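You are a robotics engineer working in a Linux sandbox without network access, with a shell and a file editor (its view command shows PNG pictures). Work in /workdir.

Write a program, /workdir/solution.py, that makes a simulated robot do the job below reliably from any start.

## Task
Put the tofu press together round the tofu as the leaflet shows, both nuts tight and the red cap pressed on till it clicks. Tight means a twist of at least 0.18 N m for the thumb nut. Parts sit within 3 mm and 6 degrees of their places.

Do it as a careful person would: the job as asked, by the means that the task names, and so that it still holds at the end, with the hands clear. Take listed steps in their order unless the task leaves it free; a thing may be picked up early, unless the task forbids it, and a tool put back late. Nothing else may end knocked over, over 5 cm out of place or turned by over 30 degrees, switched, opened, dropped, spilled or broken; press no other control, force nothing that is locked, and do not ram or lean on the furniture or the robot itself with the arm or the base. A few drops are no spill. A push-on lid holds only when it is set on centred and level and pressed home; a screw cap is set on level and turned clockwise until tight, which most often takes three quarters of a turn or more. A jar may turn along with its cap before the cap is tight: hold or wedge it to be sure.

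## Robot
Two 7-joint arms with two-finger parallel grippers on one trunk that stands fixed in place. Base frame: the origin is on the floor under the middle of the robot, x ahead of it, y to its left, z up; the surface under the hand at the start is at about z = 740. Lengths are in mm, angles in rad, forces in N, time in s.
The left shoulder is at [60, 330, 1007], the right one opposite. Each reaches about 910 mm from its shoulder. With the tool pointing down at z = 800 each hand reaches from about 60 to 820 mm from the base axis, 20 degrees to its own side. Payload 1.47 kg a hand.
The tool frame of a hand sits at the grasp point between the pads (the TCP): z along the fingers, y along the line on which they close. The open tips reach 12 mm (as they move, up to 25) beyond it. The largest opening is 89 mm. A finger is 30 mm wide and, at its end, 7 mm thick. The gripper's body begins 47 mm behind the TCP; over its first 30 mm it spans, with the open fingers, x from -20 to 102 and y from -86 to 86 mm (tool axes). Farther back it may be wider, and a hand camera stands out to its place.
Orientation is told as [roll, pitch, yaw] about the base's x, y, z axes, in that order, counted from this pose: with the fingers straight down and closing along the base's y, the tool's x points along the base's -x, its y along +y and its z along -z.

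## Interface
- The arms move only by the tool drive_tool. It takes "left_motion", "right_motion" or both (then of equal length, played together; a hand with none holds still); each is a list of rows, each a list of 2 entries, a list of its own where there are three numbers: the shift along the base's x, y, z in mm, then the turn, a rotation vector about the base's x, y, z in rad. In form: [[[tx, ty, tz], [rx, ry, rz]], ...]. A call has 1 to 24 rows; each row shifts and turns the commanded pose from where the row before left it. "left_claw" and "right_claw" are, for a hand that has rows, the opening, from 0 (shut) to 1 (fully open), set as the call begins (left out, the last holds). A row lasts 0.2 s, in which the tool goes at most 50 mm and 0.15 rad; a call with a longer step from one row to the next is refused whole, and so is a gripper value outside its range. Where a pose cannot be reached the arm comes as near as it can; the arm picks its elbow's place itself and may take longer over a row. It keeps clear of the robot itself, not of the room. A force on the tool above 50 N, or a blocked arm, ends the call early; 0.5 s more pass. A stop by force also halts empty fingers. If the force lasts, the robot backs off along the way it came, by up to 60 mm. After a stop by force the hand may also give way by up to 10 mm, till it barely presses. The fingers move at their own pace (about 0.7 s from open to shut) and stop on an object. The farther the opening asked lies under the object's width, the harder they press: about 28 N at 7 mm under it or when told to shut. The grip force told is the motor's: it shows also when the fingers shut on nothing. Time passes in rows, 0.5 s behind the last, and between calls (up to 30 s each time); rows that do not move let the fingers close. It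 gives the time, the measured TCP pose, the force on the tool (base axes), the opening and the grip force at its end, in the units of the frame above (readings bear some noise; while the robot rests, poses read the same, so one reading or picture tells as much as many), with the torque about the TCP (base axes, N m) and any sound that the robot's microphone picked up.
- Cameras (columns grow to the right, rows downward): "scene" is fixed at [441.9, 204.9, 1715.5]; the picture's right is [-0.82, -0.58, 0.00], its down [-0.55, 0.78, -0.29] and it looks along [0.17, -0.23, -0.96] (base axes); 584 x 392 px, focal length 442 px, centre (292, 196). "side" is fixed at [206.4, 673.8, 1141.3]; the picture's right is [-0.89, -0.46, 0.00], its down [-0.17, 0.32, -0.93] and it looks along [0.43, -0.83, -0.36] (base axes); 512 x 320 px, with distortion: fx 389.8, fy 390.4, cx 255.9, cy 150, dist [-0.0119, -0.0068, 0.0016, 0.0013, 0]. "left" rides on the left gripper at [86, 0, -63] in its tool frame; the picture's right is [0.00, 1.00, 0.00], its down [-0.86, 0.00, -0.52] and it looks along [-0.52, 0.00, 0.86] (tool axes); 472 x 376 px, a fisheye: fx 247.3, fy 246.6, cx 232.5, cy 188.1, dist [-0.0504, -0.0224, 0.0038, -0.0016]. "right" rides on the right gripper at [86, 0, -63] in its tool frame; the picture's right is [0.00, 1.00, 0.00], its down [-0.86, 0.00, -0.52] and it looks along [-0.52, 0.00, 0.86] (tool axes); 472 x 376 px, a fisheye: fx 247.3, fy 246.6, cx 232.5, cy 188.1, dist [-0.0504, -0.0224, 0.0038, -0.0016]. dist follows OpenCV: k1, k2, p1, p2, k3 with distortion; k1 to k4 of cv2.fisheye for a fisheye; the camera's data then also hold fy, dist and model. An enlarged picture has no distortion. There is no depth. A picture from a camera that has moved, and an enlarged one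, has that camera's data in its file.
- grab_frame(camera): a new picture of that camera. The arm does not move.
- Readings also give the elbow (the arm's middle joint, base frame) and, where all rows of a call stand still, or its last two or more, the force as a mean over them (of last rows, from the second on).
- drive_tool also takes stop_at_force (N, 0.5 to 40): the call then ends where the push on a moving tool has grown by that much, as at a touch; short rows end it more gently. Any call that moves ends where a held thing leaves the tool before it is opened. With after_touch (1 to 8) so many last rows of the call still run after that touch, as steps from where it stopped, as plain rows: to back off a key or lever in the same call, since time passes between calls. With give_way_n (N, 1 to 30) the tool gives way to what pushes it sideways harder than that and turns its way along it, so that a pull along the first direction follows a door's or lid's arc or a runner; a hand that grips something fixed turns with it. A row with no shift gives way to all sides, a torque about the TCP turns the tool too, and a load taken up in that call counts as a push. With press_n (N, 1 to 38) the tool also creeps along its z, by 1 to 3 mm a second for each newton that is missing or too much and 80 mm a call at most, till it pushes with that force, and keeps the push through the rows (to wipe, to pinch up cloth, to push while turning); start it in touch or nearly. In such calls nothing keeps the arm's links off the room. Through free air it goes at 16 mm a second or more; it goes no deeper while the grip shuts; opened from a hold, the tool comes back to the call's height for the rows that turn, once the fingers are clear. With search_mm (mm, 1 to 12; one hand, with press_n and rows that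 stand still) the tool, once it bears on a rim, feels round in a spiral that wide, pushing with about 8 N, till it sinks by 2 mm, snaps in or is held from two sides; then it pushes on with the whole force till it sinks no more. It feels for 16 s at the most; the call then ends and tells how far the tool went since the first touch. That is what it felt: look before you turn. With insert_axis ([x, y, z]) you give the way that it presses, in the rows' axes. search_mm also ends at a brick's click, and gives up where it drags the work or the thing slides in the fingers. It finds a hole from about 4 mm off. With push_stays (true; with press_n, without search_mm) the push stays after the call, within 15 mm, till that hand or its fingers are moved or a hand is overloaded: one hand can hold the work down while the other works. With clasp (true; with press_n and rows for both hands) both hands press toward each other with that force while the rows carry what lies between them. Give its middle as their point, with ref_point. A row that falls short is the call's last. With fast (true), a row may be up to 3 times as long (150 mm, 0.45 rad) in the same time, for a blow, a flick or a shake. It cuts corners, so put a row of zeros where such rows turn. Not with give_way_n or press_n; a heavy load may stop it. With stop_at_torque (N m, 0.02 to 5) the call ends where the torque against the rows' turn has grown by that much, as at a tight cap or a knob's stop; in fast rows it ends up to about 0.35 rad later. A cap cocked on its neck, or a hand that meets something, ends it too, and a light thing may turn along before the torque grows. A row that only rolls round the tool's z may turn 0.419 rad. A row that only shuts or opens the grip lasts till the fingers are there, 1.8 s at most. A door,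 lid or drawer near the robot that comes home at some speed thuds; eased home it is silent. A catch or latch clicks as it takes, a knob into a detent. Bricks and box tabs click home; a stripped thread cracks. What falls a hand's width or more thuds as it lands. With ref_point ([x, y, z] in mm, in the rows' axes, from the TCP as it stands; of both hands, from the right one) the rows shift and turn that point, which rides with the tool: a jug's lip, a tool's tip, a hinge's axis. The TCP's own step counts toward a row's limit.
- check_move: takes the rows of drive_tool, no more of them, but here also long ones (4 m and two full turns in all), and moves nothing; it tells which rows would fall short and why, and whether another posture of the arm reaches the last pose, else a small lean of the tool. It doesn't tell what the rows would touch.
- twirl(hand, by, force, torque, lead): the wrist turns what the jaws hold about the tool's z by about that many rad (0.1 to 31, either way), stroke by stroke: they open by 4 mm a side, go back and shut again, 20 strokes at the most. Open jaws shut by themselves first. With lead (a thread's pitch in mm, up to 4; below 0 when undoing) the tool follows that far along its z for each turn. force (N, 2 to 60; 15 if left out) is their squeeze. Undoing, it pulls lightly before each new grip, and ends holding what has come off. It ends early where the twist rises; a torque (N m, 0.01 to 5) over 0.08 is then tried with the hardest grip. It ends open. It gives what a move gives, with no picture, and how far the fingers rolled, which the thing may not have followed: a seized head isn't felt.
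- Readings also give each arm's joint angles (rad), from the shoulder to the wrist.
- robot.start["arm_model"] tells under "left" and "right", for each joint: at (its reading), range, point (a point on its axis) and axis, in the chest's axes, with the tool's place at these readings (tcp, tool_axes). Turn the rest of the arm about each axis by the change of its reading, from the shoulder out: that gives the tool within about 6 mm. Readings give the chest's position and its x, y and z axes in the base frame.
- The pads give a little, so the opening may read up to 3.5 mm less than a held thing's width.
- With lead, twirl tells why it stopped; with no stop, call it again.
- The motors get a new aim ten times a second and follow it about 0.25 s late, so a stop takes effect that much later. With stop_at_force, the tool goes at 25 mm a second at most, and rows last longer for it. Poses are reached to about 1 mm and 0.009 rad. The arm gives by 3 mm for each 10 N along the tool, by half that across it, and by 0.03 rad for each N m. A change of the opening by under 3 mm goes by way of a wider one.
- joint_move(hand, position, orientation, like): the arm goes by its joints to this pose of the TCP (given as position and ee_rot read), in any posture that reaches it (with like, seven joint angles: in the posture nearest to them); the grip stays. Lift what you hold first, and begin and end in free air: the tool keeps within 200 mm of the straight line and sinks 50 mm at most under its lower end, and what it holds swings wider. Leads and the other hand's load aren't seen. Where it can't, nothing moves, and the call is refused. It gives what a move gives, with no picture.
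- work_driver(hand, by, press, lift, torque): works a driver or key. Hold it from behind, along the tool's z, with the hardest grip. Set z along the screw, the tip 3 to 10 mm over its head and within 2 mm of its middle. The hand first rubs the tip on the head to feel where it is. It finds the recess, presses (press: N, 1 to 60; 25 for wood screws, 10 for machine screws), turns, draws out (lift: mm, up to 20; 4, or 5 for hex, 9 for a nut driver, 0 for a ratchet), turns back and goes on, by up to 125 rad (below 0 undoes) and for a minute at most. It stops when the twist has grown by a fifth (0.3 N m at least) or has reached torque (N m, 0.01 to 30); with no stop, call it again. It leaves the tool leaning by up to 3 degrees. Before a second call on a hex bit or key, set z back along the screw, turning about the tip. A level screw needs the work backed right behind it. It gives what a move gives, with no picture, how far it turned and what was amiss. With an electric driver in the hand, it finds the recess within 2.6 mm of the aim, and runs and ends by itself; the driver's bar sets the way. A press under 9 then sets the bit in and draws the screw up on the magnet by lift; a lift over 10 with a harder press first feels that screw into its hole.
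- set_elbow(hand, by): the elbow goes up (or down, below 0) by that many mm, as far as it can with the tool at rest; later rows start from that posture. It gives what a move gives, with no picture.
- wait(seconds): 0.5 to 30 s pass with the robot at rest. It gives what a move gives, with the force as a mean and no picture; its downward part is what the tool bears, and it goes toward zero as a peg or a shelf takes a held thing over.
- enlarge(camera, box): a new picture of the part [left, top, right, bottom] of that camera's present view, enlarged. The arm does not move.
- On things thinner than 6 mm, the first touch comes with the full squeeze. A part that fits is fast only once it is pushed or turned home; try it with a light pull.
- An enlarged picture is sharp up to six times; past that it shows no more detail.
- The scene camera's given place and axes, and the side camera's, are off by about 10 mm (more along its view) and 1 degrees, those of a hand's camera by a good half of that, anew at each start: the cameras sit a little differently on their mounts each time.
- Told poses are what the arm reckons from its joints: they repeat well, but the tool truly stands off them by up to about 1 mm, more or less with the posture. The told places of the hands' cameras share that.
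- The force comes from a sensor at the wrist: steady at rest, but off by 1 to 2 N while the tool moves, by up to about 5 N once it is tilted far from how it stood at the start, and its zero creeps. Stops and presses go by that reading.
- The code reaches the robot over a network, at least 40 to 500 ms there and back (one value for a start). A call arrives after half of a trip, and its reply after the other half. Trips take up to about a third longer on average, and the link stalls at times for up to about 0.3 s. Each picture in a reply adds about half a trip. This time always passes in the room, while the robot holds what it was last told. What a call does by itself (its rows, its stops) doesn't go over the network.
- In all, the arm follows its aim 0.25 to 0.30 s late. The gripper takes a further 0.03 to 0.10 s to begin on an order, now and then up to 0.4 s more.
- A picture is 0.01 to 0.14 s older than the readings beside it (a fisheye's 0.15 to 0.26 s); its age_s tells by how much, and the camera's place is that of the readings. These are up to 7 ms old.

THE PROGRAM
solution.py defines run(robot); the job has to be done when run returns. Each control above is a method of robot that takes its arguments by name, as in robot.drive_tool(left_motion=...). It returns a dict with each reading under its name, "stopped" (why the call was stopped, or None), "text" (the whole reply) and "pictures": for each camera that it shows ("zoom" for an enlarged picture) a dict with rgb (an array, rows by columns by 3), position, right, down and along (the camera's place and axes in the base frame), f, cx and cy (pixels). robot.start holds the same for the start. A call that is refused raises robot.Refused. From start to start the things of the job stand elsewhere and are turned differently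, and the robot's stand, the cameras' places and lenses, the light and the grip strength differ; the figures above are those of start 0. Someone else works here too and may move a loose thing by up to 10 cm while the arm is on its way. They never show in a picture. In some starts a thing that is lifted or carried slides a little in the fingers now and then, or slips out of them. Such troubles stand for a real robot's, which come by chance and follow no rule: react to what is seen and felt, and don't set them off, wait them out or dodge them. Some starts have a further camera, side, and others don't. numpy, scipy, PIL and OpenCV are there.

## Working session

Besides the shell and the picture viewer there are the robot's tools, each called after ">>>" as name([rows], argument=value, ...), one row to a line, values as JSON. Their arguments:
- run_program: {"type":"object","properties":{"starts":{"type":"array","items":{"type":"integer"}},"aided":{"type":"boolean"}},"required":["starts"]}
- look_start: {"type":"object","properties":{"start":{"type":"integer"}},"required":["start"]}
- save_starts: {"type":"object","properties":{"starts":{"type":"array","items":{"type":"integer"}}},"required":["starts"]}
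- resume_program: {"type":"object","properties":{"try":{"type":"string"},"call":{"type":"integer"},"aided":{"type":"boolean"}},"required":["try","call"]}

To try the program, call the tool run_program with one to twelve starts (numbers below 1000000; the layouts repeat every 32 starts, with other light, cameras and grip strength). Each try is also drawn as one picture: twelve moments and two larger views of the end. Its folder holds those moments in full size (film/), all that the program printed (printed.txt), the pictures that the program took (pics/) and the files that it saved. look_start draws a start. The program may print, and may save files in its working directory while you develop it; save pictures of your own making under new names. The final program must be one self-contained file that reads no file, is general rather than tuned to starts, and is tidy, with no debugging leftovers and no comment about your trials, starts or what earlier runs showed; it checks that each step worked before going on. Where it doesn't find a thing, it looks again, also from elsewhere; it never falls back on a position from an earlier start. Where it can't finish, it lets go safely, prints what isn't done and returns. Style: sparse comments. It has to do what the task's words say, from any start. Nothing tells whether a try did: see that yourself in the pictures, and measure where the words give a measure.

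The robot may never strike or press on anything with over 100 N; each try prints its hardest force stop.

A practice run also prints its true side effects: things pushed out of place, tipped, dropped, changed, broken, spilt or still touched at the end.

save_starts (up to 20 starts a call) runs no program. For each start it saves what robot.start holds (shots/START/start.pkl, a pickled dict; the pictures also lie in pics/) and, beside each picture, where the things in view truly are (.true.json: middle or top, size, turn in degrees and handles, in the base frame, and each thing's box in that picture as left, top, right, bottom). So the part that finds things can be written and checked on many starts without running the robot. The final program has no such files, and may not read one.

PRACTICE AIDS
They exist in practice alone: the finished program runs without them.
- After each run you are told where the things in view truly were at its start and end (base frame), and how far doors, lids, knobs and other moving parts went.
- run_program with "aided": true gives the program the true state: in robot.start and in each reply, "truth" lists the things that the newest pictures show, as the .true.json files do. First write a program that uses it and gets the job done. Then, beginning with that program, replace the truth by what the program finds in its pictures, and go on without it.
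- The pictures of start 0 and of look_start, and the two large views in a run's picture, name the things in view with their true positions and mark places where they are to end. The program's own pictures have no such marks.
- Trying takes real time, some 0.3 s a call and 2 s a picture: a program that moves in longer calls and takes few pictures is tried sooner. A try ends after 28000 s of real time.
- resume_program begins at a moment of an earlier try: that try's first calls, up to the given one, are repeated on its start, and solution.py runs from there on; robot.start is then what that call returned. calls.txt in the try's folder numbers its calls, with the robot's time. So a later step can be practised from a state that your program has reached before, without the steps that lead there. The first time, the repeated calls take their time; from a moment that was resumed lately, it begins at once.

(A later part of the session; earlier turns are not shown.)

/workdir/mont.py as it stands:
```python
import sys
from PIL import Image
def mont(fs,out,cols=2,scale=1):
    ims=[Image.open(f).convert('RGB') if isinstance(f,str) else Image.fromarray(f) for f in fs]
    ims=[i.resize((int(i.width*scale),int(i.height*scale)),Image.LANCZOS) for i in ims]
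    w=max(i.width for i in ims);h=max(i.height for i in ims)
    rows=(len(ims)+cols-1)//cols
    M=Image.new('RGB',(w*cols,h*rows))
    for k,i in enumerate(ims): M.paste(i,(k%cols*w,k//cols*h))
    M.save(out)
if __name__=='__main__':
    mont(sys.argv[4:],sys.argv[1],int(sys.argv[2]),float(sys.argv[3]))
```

View /workdir/t/a.png

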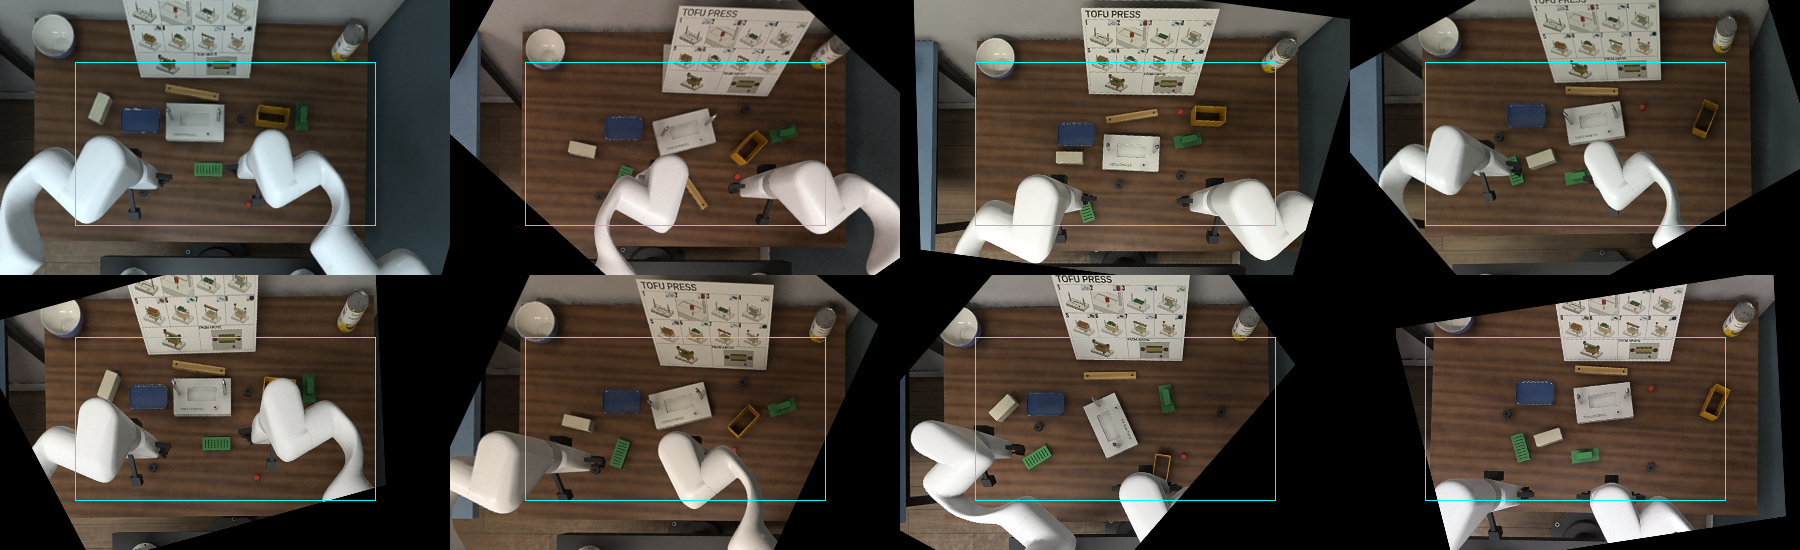

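```bash
cd /workdir; cat > t/wall.py <<'E'
import pickle,numpy as np,cv2,sys
sys.path.insert(0,'.')
from mont import mont
ims=[]
for s in(2,1,11):
  acc=[]
  for ss,c in((s,'scene'),(s,'side'),(s+32,'side')):
    p=pickle.load(open(f'shots/{ss}/start.pkl','rb'))['pictures'][c]
    A=np.array([p['right'],p['down'],p['along']])
    X,Y=np.meshgrid(np.arange(1900,700,-4.),np.arange(-200,-1400,-4.),indexing='ij')
    q=(np.dstack([X,Y,0*X+900])-p['position'])@A.T;u=q[...,:2]/q[...,2:]*p['f']+[p['cx'],p['cy']]
    acc.append(cv2.remap(p['rgb'],u.astype(np.float32),None,cv2.INTER_LINEAR)[...,0])
  ims.append(np.dstack(acc))
mont(ims,'t/a.png',3)
E
python3 t/wall.py
```

```text
(no output)
```

View /workdir/t/a.png

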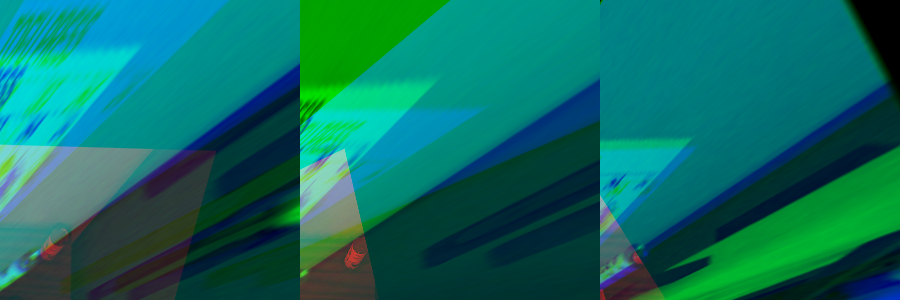

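```bash
cd /workdir; ls; ls src t runs shots | head -100; cat src/a_geom.py; nproc; free -g
```

```text
lib0.py
mont.py
pics
runs
shots
solution.py
src
start0
t
runs:
002_start0
003_start0
004_start0
005_start0
006_start0
007_start0
008_start0
009_start0
010_start0
011_start0

shots:
0
1
10
11
12
13
14
15
2
3
32
33
34
35
36
37
38
39
4
40
41
42
43
44
45
46
47
5
6
7
8
9

src:
a_geom.py

t:
a.png
arm0.py
b.png
cal0.pkl
cal1.pkl
col.py
grip.py
head.py
m4.py
meas.py
meas2.py
meas3.py
wall.py
# ---------------------------------------------------------------- geometry

def frame(xyz=(0, 0, 0), rotvec=(0, 0, 0)):
    T = np.eye(4)
    T[:3, :3] = cv2.Rodrigues(np.array(rotvec, float))[0]
    T[:3, 3] = xyz
    return T


def flat(x, y, z, yaw=0.0):
    return frame((x, y, z), (0, 0, yaw))


def inv(T):
    out = np.eye(4)
    out[:3, :3] = T[:3, :3].T
    out[:3, 3] = -T[:3, :3].T @ T[:3, 3]
    return out


def apply(T, points):
    return np.asarray(points, float) @ T[:3, :3].T + T[:3, 3]


def shifted(T, by):
    out = T.copy()
    out[:3, 3] += by
    return out


def raised(T, dz):
    return shifted(T, (0, 0, dz))


def turn_of(T):
    return Rotation.from_matrix(T[:3, :3]).as_rotvec()


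def yaw_of(T):
    return math.atan2(T[1, 0], T[0, 0])


def wrap(angle, period=2 * PI):
    return (angle + period / 2) % period - period / 2


def unit(v):
    return v / np.maximum(norm(v, axis=-1, keepdims=True), 1e-9)


def rect(length, width, x=0.0, y=0.0, cut=0.0):
    a, b = length / 2, width / 2
    if cut:
        half = np.array([(a, cut - b), (a, b - cut), (a - cut, b), (cut - a, b)])
    else:
        half = np.array([(a, -b), (a, b)])
    return np.vstack([half, -half]) + (x, y)


def disc(diameter, x=0.0, y=0.0, sides=32):
    t = (np.arange(sides) + 0.5) * 2 * PI / sides
    return np.c_[np.cos(t), np.sin(t)] * diameter / 2 / math.cos(PI / sides) + (x, y)


class Shape:
    """Convex solids, and points on the edges by which a camera can follow them."""

    def __init__(self, step=2.5):
        self.step = step
        self.solids, self.corners = [], []
        self.edges = np.zeros((0, 13))

    def edge(self, a, b, n1, n2, crease):
        count = max(1, int(norm(b - a) / self.step + 0.37))
        points = a + np.outer((np.arange(count) + 0.5) / count, b - a)
        rest = np.tile(np.r_[unit(b - a), n1, n2, crease], (count, 1))
        self.edges = np.vstack([self.edges, np.c_[points, rest]])

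    def solid(self, *levels, crease=False, outline=True, opaque=True):
        """A solid through (outline, height) levels, from the bottom up."""
        rings = [np.c_[ring, np.full(len(ring), z)] for ring, z in levels]
        count = len(rings[0])
        faces = [np.tile(-UP, (count, 1))]
        faces += [unit(np.cross(np.roll(a, -1, 0) - a, b - a)) for a, b in zip(rings, rings[1:])]
        faces += [np.tile(UP, (count, 1))]
        for k, ring in enumerate(rings if outline else []):
            for i in range(count):
                self.edge(ring[i], ring[(i + 1) % count], faces[k][i], faces[k + 1][i], crease)
                if k + 1 < len(rings):
                    self.edge(ring[i], rings[k + 1][i], faces[k + 1][i - 1], faces[k + 1][i], False)
        if opaque:
            normals = np.vstack([-UP, *faces[1:-1], UP])
            through = np.vstack([rings[0][0], *rings[:-1], rings[-1][0]])
            self.solids.append((normals, (normals * through).sum(1)))
        if outline:
            self.corners.append(np.vstack(rings))
        return self

    def prism(self, ring, bottom, top, **options):
        return self.solid((ring, bottom), (ring, top), **options)

    def mark(self, ring, z, facing=1):
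        """The rim of a hole in a level face."""
        ring = np.c_[ring, np.full(len(ring), z)]
        for a, b in zip(ring, np.roll(ring, -1, 0)):
            self.edge(a, b, UP * facing, UP * facing, True)
        return self

    def hides(self, points, eye, grow):
        hidden = np.zeros(len(points), bool)
        for normals, offsets in self.solids:
            room = offsets + grow - points @ normals.T
            rate = (eye - points) @ normals.T
            rate[np.abs(rate) < 1e-9] = 1e-9
            t = room / rate
            enter = np.maximum(np.where(rate < 0, t, 0).max(1), 0)
            leave = np.minimum(np.where(rate > 0, t, 1).min(1), 1)
            hidden |= enter < leave
        return hidden

    def facing(self, eye):
        """Indices of the edge points that show from the eye."""
        e = self.edges
        ray = unit(eye - e[:, :3])
        a, b = (ray * e[:, 6:9]).sum(1), (ray * e[:, 9:12]).sum(1)
        index = np.flatnonzero((a * b < 0) | ((np.minimum(a, b) > 0.1) & (e[:, 12] > 0)))
        return index[~self.hides(e[index, :3], eye, -0.05)]
2
               total        used        free      shared  buff/cache   available
Mem:               3           0           3           0           0           3
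Swap:              0           0           0
```

```bash
cd /workdir; cat t/head.py; cat t/arm0.py; cat t/meas.py; cat t/meas2.py; cat mont.py
```

```text
import math,cv2,pickle,time,numpy as np
from numpy.linalg import norm
from scipy.spatial.transform import Rotation
PI=math.pi;UP=np.array([0,0,1.])
np.set_printoptions(precision=2,suppress=True,linewidth=150)
DOWN=np.diag([-1.,1,-1,1]);STILL=[[0,0,0],[0,0,0]];WIDE=88.9
def tip(w): return 55*math.cos(math.asin((w/2-9)/55))-30
def split(T):
    z=T[:3,2];swing=unit(np.cross(-UP,z))*math.acos(np.clip(-z[2],-1,1))
    return swing,yaw_of(frame(rotvec=-swing)@T@DOWN)
def join(p,swing,yaw): return frame(p,swing)@flat(0,0,0,yaw)@DOWN
LOG=[]
class Arm:
    def __init__(s,robot,name):
        s.robot=robot;s.name=name;s.side=1 if name=='left' else -1;s.read(robot.start);s.aim=s.pose.copy();s.lens=None
    def read(s,r):
        n=s.name;s.reply=r
        s.pose=frame(r[n+'_position'],Rotation.from_euler('xyz',r[n+'_ee_rot']).as_rotvec())@DOWN
        s.force=np.array(r[n+'_wrist_force']);s.moment=np.array(r[n+'_moment']);s.width=r[n+'_width'];s.squeeze=r[n+'_grasp_force'];s.joints=r[n+'_joint angles']
    def tell(s,tag):
        r=s.reply
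        extra=[l for l in r['text'].split('\n') if not l.startswith(('left_','right_','chest','time_s','left joints','right joints'))]
        print(f"{r['time_s']:.0f}",tag,s.pose[:3,3],'F',s.force,'M',s.moment,'w',s.width,s.squeeze,*[e[:150].replace('the force on the tool changed by as much as was asked; the commanded pose now lies on the row','FORCE')[:400 if 'FORCE' not in e else 40] if e.startswith('stopped') else e for e in extra])
    def drive(s,rows,width=None,tag='',**o):
        if width is not None:o[s.name+'_claw']=float(np.clip(width/WIDE,0,1))
        rows=[[[float(v) for v in a] for a in r] for r in rows]
        r=s.robot.drive_tool(**{s.name+'_motion':rows},**o);s.read(r)
        for d,w in rows:
            s.aim[:3,:3]=frame(rotvec=w)[:3,:3]@s.aim[:3,:3];s.aim[:3,3]+=d
        if r['stopped'] or 'press_n' in o or 'give_way_n' in o: s.aim=s.pose.copy()
        if tag or r['stopped']:s.tell(tag)
        return r
    def go(s,T,step=45,rest=0,tag='',**o):
        s0,y0=split(s.aim);s1,y1=split(T);p0=s.aim[:3,3].copy();p1=T[:3,3]
        az=lambda p:math.atan2(p[1]-330*s.side,p[0]-60)
        c=az(p0)+s.side*(s.joints[6]+PI);y0=c+wrap(y0-c);c=az(p1)+s.side*(PI-.1);y1=c+wrap(y1-c)
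        n=max(1,math.ceil(norm(p1-p0)/step),math.ceil((abs(y1-y0)+norm(s1-s0))/.145))
        P=[join(p0+(p1-p0)*t,s0+(s1-s0)*t,y0+(y1-y0)*t) for t in np.linspace(0,1,n+1)]
        rows=[[b[:3,3]-a[:3,3],turn_of(b@inv(a))] for a,b in zip(P,P[1:])]+[STILL]*rest
        for i in range(0,len(rows),24):
            r=s.drive(rows[i:i+24],**o)
            if r['stopped']:break
        if tag or norm(s.pose[:3,3]-p1)>2:s.tell(tag+f' err {s.pose[:3,3]-p1}')
        return r
    def trim(s,T):
        for i in range(6):
            e=T[:3,3]-s.pose[:3,3]
            if norm(e[:2])<.4:break
            s.drive([[e*.7,turn_of(T@inv(s.pose))*.7],STILL,STILL])
        print('trim',i,e)
    def grip(s,w,tag='grip'): return s.drive([STILL],w,tag)
    def shot(s,tag,box=(96,80,376,340)):
        r=s.robot.enlarge(camera=s.name,box=list(box))
        LOG.append(dict(cam=s.name,pic=r['pictures']['zoom'],tag=tag,state={k:v for k,v in s.reply.items() if k not in('pictures','arm_model')},truth=r.get('truth')))
        pickle.dump(LOG,open('log.pkl','wb'))
        for t in r.get('truth') or []:
            if tag in t['name'] or t['name']=='press base':print('   T',t['name'],t['centre'],t['yaw'],t['tilt'],t['foot_top_z'])
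def hold(x,ztip,w,tilt=0,yaw=0):
    # camera on the part's +x side when yaw=0; lowest finger corner at ztip
    z=ztip+tip(w)*math.cos(tilt)+16*abs(math.sin(tilt))
    return flat(0,0,0,yaw)@frame((x,0,z),(0,-tilt,0))@flat(0,0,0,PI)@DOWN
import math,cv2,pickle,numpy as np,sys
from numpy.linalg import norm
from scipy.spatial.transform import Rotation
PI=math.pi;UP=np.array([0,0,1.])
exec(open('src/a_geom.py').read())
sys.path.insert(0,'.')
from mont import mont
np.set_printoptions(precision=2,suppress=True,linewidth=150)
class V:
    def __init__(s,l):
        p=l['pic'];s.rgb=p['rgb'];s.img=cv2.GaussianBlur(p['rgb'].astype(np.float32),(0,0),0.9);s.hand=l['cam']
        s.T=np.eye(4);s.T[:3,:3]=Rotation.from_matrix(np.c_[p['right'],p['down'],p['along']]).as_matrix();s.T[:3,3]=p['position']
        s.f=p['f'];s.c=np.array([p['cx'],p['cy']])-0.5;s.l=l
    def proj(s,q): return q[:,:2]/q[:,2:]*s.f+s.c
def search(v,u,n,R):
    t=np.linspace(-R,R,41)
    xy=(u[:,None]+n[:,None]*t[None,:,None]).astype(np.float32)
    d=(n[:,None]*max(0.7,R/20)).astype(np.float32)
    g=norm(cv2.remap(v.img,xy+d,None,cv2.INTER_CUBIC)-cv2.remap(v.img,xy-d,None,cv2.INTER_CUBIC),axis=2)
    pk=np.zeros_like(g);pk[:,1:-1]=(g[:,1:-1]>=g[:,:-2])&(g[:,1:-1]>g[:,2:])
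    sc=pk*g*np.exp(-(t/R)**2)
    k=np.clip(sc.argmax(1),1,39);i=np.arange(len(u))
    a,b,c=g[i,k-1],g[i,k],g[i,k+1]
    off=t[k]+(t[1]-t[0])*np.clip(0.5*(a-c)/np.minimum(a-2*b+c,-1e-6),-1,1)
    return off,sc.max(1)>5
def measure(views,make,dims,free,pose,cal,freecal,reach=(8,6,4,3,2,1.5,1,1,.8,.8),draw=None,freepose=(0,1,2,5),dimfrom=3):
    hands=list(cal);
    x=np.r_[np.zeros(6),np.concatenate([cal[h] for h in hands]),[dims[k] for k in free]]
    o=6+6*len(hands)
    def build(x): return make(**{**dims,**dict(zip(free,x[o:]))})
    def M(x,v):
        c=x[6+6*hands.index(v.hand):][:6]
        return inv(v.T@frame(c[:3],c[3:]/1000))@pose@frame(x[:3],x[3:6]/1000)
    for it,R in enumerate(reach):
        idx=list(freepose)+(list(range(6,o)) if freecal else [])+(list(range(o,len(x))) if it>=dimfrom else [])
        S=build(x);xs=[x+1e-4*np.eye(len(x))[j] for j in idx];Ss=[build(y) if j>=o else S for y,j in zip(xs,idx)]
        Js=[];rs=[];ims=[]
        for v in views:
            T=M(x,v);I=S.facing(inv(T)[:3,3]);e=S.edges[I]
            q=apply(T,e[:,:3]);u=v.proj(q);d=unit(v.proj(apply(T,e[:,:3]+.1*e[:,3:6]))-u);n=np.c_[-d[:,1],d[:,0]]
            sc=v.f/np.median(q[:,2])
            off,ok=search(v,u,n,max(R*sc,2.0));ok&=(u.min(1)>4)&(u.max(1)<467)
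            J=np.stack([((v.proj(apply(M(y,v),s.edges[I,:3]))-u)*n).sum(1)/1e-4 for y,s in zip(xs,Ss)],1)
            Js.append(J[ok]/sc);rs.append(off[ok]/sc)
            if draw and it==len(reach)-1:
                im=cv2.resize(v.rgb,None,fx=2,fy=2,interpolation=cv2.INTER_CUBIC)
                for p,k,f in zip(u,ok,off/sc): cv2.circle(im,tuple(np.round((p+.5)*2-.5).astype(int).tolist()),1,(0,255,255) if k and abs(f)<.4 else (255,0,255),-1)
                ims.append(im)
        J=np.vstack(Js);r=np.concatenate(rs);dx=np.zeros(len(idx))
        for k in range(6):
            w=1/(1+((r-J@dx)/(R*.3))**2)**2
            dx=np.linalg.solve(J.T@(J*w[:,None])+.01*np.eye(len(idx)),J.T@(w*r))
        x[idx]+=dx
    P=pose@frame(x[:3],x[3:6]/1000)
    print('pose',P[:3,3],round(math.degrees(yaw_of(P)),2),x[3:5],'mad',np.array([np.median(abs(r)) for r in rs]))
    print({k:round(v,2) for k,v in zip(free,x[o:].tolist())})
    cal={h:x[6+6*i:12+6*i] for i,h in enumerate(hands)}
    if freecal: print(cal)
    if draw: mont([ims[i] for i in draw],'t/a.png',2)
    return P,cal,{**dims,**dict(zip(free,x[o:]))}
def base(L,W,H,ry,rl,rw,px,py,pd,sh,sd,top,sx,sy,sz,so,si):
    s=Shape().prism(rect(L,W),0,H).mark(rect(rl,rw,0,ry),H)
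    for k in(-1,1):
        s.prism(disc(pd,k*px,py,16),H,sh).prism(disc(sd,k*px,py,16),sh,top)
    return s.prism(disc(so,sx,sy,16),H,sz).mark(disc(si,sx,sy,16),sz)
L4=pickle.load(open('runs/004_start0/log.pkl','rb'));L5=pickle.load(open('runs/005_start0/log.pkl','rb'))
if __name__=='__main__':
    vl=[V(l) for l in L4 if l['tag']=='base'];vr=[V(l) for l in L5 if l['tag']=='base']
    d=dict(L=220,W=135,H=26,ry=12,rl=110,rw=51,px=88,py=12,pd=14,sh=110,sd=8,top=135,sx=52,sy=-42,sz=36,so=12,si=7)
    box=lambda L,W,H,**k:Shape().prism(rect(L,W),0,H)
    out={}
    for h,vs in(('left',vl),('right',vr)):
        P,cal,d1=measure(vs,box,d,['H'],flat(645,-30,740,-PI/2),{h:np.zeros(6)},True,reach=(14,12,10,8,5,3,2,1.5))
        P,cal,d2=measure(vs,base,d1,list(d)[2:],P,cal,True,reach=(5,5,4,4,3,3,2,2,1.5,1.5,1.2),draw=[0,4],dimfrom=0)
        out.update(cal)
    pickle.dump((out,d2),open('t/cal0.pkl','wb'))
import sys;sys.path.insert(0,'t')
from meas import *
vl=[V(l) for l in L4 if l['tag']=='base'];vr=[V(l) for l in L5 if l['tag']=='base']
cal,_=pickle.load(open('t/cal0.pkl','rb'))
def cb(L,W,z0,z1,c,s=None,**k): return (s or Shape()).solid((rect(L-2*c,W-2*c,cut=c*.3),z0),(rect(L,W,cut=c),z0+c),(rect(L,W,cut=c),z1-c),(rect(L-2*c,W-2*c,cut=c*.3),z1),**k)
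def base(L,W,H,c,px,py,pd,sh,sd,top,sx,sy,sz,si):
    s=cb(L,W,0,H,c)
    for k in(-1,1):
        s.prism(disc(pd,k*px,py,16),H,sh).prism(disc(sd,k*px,py,16),sh,top)
    return s.mark(disc(si,sx,sy,32),sz)
d=dict(L=220,W=135,H=27,c=.7,px=88,py=8,pd=14,sh=108,sd=8,top=135,sx=52,sy=-42,sz=38,si=7)
out={}
for h,vs in(('left',vl),('right',vr)):
    P,c,d1=measure(vs,base,d,['H','c'],flat(645,-30,742,-PI/2),{h:cal[h]},True,reach=(5,3,2,1.5,1.5,1.2),dimfrom=0)
    P[2,3]=740
    P,c,d1=measure(vs,base,d,[k for k in d if k!='c'],P,c,True,reach=(5,3,2,1.5,1.5,1.2,1.2),dimfrom=1,freepose=(0,1,5))
    out.update(c)
cal=out;pickle.dump(cal,open('t/cal1.pkl','wb'))
def go(tag,make,d,free,pose,**k):
    print('==',tag);vs=[V(l) for l in L5 if l['tag']==tag]
    return measure(vs,make,d,free or list(d),flat(*pose[:3],math.radians(pose[3])),cal,False,reach=(3,2,2,2,1.5,1,1,.8,.8),dimfrom=2,freepose=(0,1,5),draw=range(len(vs)),**k)
import shutil
from PIL import Image
ims=[]
def keep(i=0): ims.append(np.array(Image.open('t/a.png'))[i//2*944:i//2*944+944,i%2*944:i%2*944+944])
go('drain grid',lambda L,W,H,p,sl,sw:[s:=Shape().prism(rect(L,W),0,H)]+[s.mark(rect(sw,sl,(i-3.5)*p),H) for i in range(8)] and s,dict(L=108,W=49,H=16,p=12,sl=33,sw=3),None,(537,242,740,60));keep()
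go('firm tofu block',lambda L,W,H,c:cb(L,W,0,H,c),dict(L=104,W=45,H=36,c=2),None,(707,241,744,-91));keep(1)
go('tofu mould',lambda L,W,H,l,w:Shape().prism(rect(L,W),0,H,crease=True).mark(rect(l,w),H),dict(L=117,W=58,H=58,l=112,w=53),None,(608,-365,740,25));keep()
go('press plate',lambda L,W,H,l,w,t,c:Shape().prism(rect(L,W),0,H).solid((rect(l,w,cut=3),H),(rect(l,w,cut=3),t-c),(rect(l-2*c,w-2*c,cut=2),t),crease=True),dict(L=108,W=49,H=6,l=60,w=22,t=34,c=2),None,(678,-241,740,13));keep(3)
go('cross bar',lambda L,W,H,x,d:Shape().prism(rect(L,W),0,H).mark(disc(d,x),H).mark(disc(d,-x),H),dict(L=206,W=26,H=16,x=88,d=10),None,(792,43,740,86))
go('thumb nut',lambda D,H,d:Shape(1).prism(disc(D,sides=8),0,H,crease=True).mark(disc(d),H),dict(D=31.4,H=18,d=8.5),None,(503,26,740,-142+22.5));keep()
go('spout cap',lambda D,H,c:Shape(1).solid((disc(D),0),(disc(D),H-c),(disc(D-2*c),H),crease=True),dict(D=20,H=20,c=2),None,(557,-185,740,0));keep(2)
mont(ims,'t/a.png',3,.6)
import sys
from PIL import Image
def mont(fs,out,cols=2,scale=1):
    ims=[Image.open(f).convert('RGB') if isinstance(f,str) else Image.fromarray(f) for f in fs]
    ims=[i.resize((int(i.width*scale),int(i.height*scale)),Image.LANCZOS) for i in ims]
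    w=max(i.width for i in ims);h=max(i.height for i in ims)
    rows=(len(ims)+cols-1)//cols
    M=Image.new('RGB',(w*cols,h*rows))
    for k,i in enumerate(ims): M.paste(i,(k%cols*w,k//cols*h))
    M.save(out)
if __name__=='__main__':
    mont(sys.argv[4:],sys.argv[1],int(sys.argv[2]),float(sys.argv[3]))
```

```bash
cd /workdir; python3 mont.py t/a.png 3 1.0 $(for i in 0 1 2 3 4 5 6 7 8 9 10 11; do ls shots/$i/pics/*scene.png; done); ls shots/0/pics; cat shots/0/pics/*scene.true.json | head -c 2500; python3 -c "
import pickle
d=pickle.load(open('shots/0/start.pkl','rb'));print(d.keys());print({k:v for k,v in d['pictures']['left'].items() if k!='rgb'});print({k:v for k,v in d['pictures']['scene'].items() if k!='rgb'});print(d['arm_model'])"
```

```text
000_left.json
000_left.png
000_left.true.json
000_right.json
000_right.png
000_right.true.json
000_scene.json
000_scene.png
000_scene.true.json
000_side.json
000_side.png
000_side.true.json
{"time_s": 0.0, "things": [{"name": "press base", "centre": [645.0, -30.0, 807.0], "size": [220.0, 135.0, 135.0], "yaw": -90.0, "tilt": 0, "foot_top_z": [740.0, 875.0], "box": [220, 129, 325, 240]}, {"name": "drain grid", "centre": [537.0, 242.0, 748.0], "size": [108.0, 49.0, 16.0], "yaw": 60.0, "tilt": 0, "foot_top_z": [740.0, 756.0], "box": [212, 291, 268, 335]}, {"name": "firm tofu block", "centre": [707.0, 241.0, 762.0], "size": [104.0, 45.0, 36.0], "yaw": -91.0, "tilt": 0, "foot_top_z": [744.0, 780.0], "box": [150, 239, 200, 292]}, {"name": "tofu mould", "centre": [608.0, -365.0, 769.0], "size": [117.0, 58.0, 58.0], "yaw": 25.0, "tilt": 0, "foot_top_z": [740.0, 798.0], "box": [340, 62, 395, 103]}, {"name": "press plate", "centre": [678.0, -241.0, 757.0], "size": [108.0, 49.0, 34.0], "yaw": 13.0, "tilt": 0, "foot_top_z": [740.0,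 774.0], "box": [289, 94, 337, 126]}, {"name": "cross bar", "centre": [792.0, 43.0, 748.0], "size": [206.0, 26.0, 16.0], "yaw": 86.0, "tilt": 0, "foot_top_z": [740.0, 756.0], "box": [168, 138, 237, 212]}, {"name": "thumb nut", "centre": [503.0, 26.0, 749.0], "size": [34.0, 34.0, 18.0], "yaw": -142.0, "tilt": 0, "foot_top_z": [740.0, 758.0], "box": [303, 231, 319, 247]}, {"name": "thumb nut", "centre": [799.0, -270.0, 749.0], "size": [34.0, 34.0, 18.0], "yaw": -136.0, "tilt": 0, "foot_top_z": [740.0, 758.0], "box": [273, 67, 286, 82]}, {"name": "spout cap", "centre": [557.0, -185.0, 750.0], "size": [20.0, 20.0, 20.0], "yaw": -173.0, "tilt": 0, "foot_top_z": [740.0, 760.0], "box": [338, 148, 347, 159]}, {"name": "tofu dish", "centre": [707.0, 241.0, 745.0], "size": [150.0, 95.0, 10.0], "yaw": -88.0, "tilt": 0, "foot_top_z": [740.0, 750.0], "box": [142, 229, 212, 305]}]}dict_keys(['stopped', 'text', 'time_s', 'left_position', 'left_ee_rot', 'left_wrist_force', 'left_moment', 'left_width', 'left_grasp_force', 'left_joint angles', 'left_elbow', 'right_position', 'right_ee_rot', 'right_wrist_force', 'right_moment', 'right_width', 'right_grasp_force', 'right_joint angles', 'right_elbow', 'chest position', 'chest axes', 'pictures', 'arm_model'])
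{'position': array([ 335.9,  190.6, 1117.3]), 'right': array([1.e-04, 1.e+00, 3.e-04]), 'down': array([ 8.564e-01, -2.000e-04,  5.163e-01]), 'along': array([ 5.163e-01,  2.000e-04, -8.564e-01]), 'f': 247.3, 'cx': 232.5, 'cy': 188.1, 'fy': 246.6, 'dist': array([-0.0504, -0.0224,  0.0038, -0.0016]), 'model': 'fisheye', 'age_s': 0.199}
{'position': array([ 441.9,  204.9, 1715.5]), 'right': array([-0.8171, -0.5764,  0.    ]), 'down': array([-0.5521,  0.7827, -0.2874]), 'along': array([ 0.1657, -0.2349, -0.9578]), 'f': 442.4, 'cx': 292.0, 'cy': 196.0, 'age_s': 0.062}
{'left': {'at': [1.18264, -0.41312, -0.66986, 2.09876, -0.25656, 1.38056, -2.53649], 'range': [[-3.05433, 3.05433], [-2.02458, 2.05949], [-3.05433, 3.05433], [-0.05236, 3.15905], [-3.05433, 3.05433], [-1.65806, 3.10669], [-3.05433, 3.05433]], 'point': [[60.0, 330.0, 0.0], [60.0, 330.0, 0.0], [15.5, 438.9, 268.4], [59.9, 416.3, 284.9], [359.4, 233.2, 293.6], [359.4, 233.2, 293.6], [421.9, 190.0, 196.5]], 'axis': [[0.0, 0.0, -1.0], [0.9256, 0.3785, 0.0], [0.1519, -0.3715, -0.9159], [0.5103, 0.8231, -0.2492], [-0.8078, 0.5582, 0.1895], [0.5685, 0.8227, -0.0001], [0.0004, -0.0002, 1.0]], 'slides': [False, False, False, False, False, False, False], 'tcp': [421.9, 190.1, 46.7], 'tool_axes': [[-1.0, -0.0003, 0.0004], [-0.0003, 1.0, 0.0002], [-0.0004, 0.0002, -1.0]]}, 'right': {'at': [-0.98297, 0.68399, 1.53275, 1.72718, -0.69202, 1.42611, -2.48186], 'range': [[-3.05433, 3.05433], [-2.02458, 2.05949], [-3.05433, 3.05433], [-0.05236, 3.15905], [-3.05433, 3.05433], [-1.65806, 3.10669], [-3.05433, 3.05433]], 'point': [[60.0, -330.0, 0.0], [60.0, -330.0, 0.0], [162.7, -484.1, 227.1], [207.2, -456.3, 225.8], [512.4, -282.9, 235.4], [512.4, -282.9, 235.4], [572.5, -236.5, 138.4]], 'axis': [[0.0, 0.0, 1.0], [0.8322, 0.5545, 0.0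], [0.3504, -0.5259, 0.775], [-0.3978, 0.6655, 0.6315], [0.783, 0.605, -0.1444], [-0.6114, 0.7913, 0.0002], [-0.0002, 0.0, -1.0]], 'slides': [False, False, False, False, False, False, False], 'tcp': [572.5, -236.5, -11.4], 'tool_axes': [[-1.0, 0.0018, 0.0002], [0.0018, 1.0, 0.0], [-0.0002, 0.0, -1.0]]}}
```

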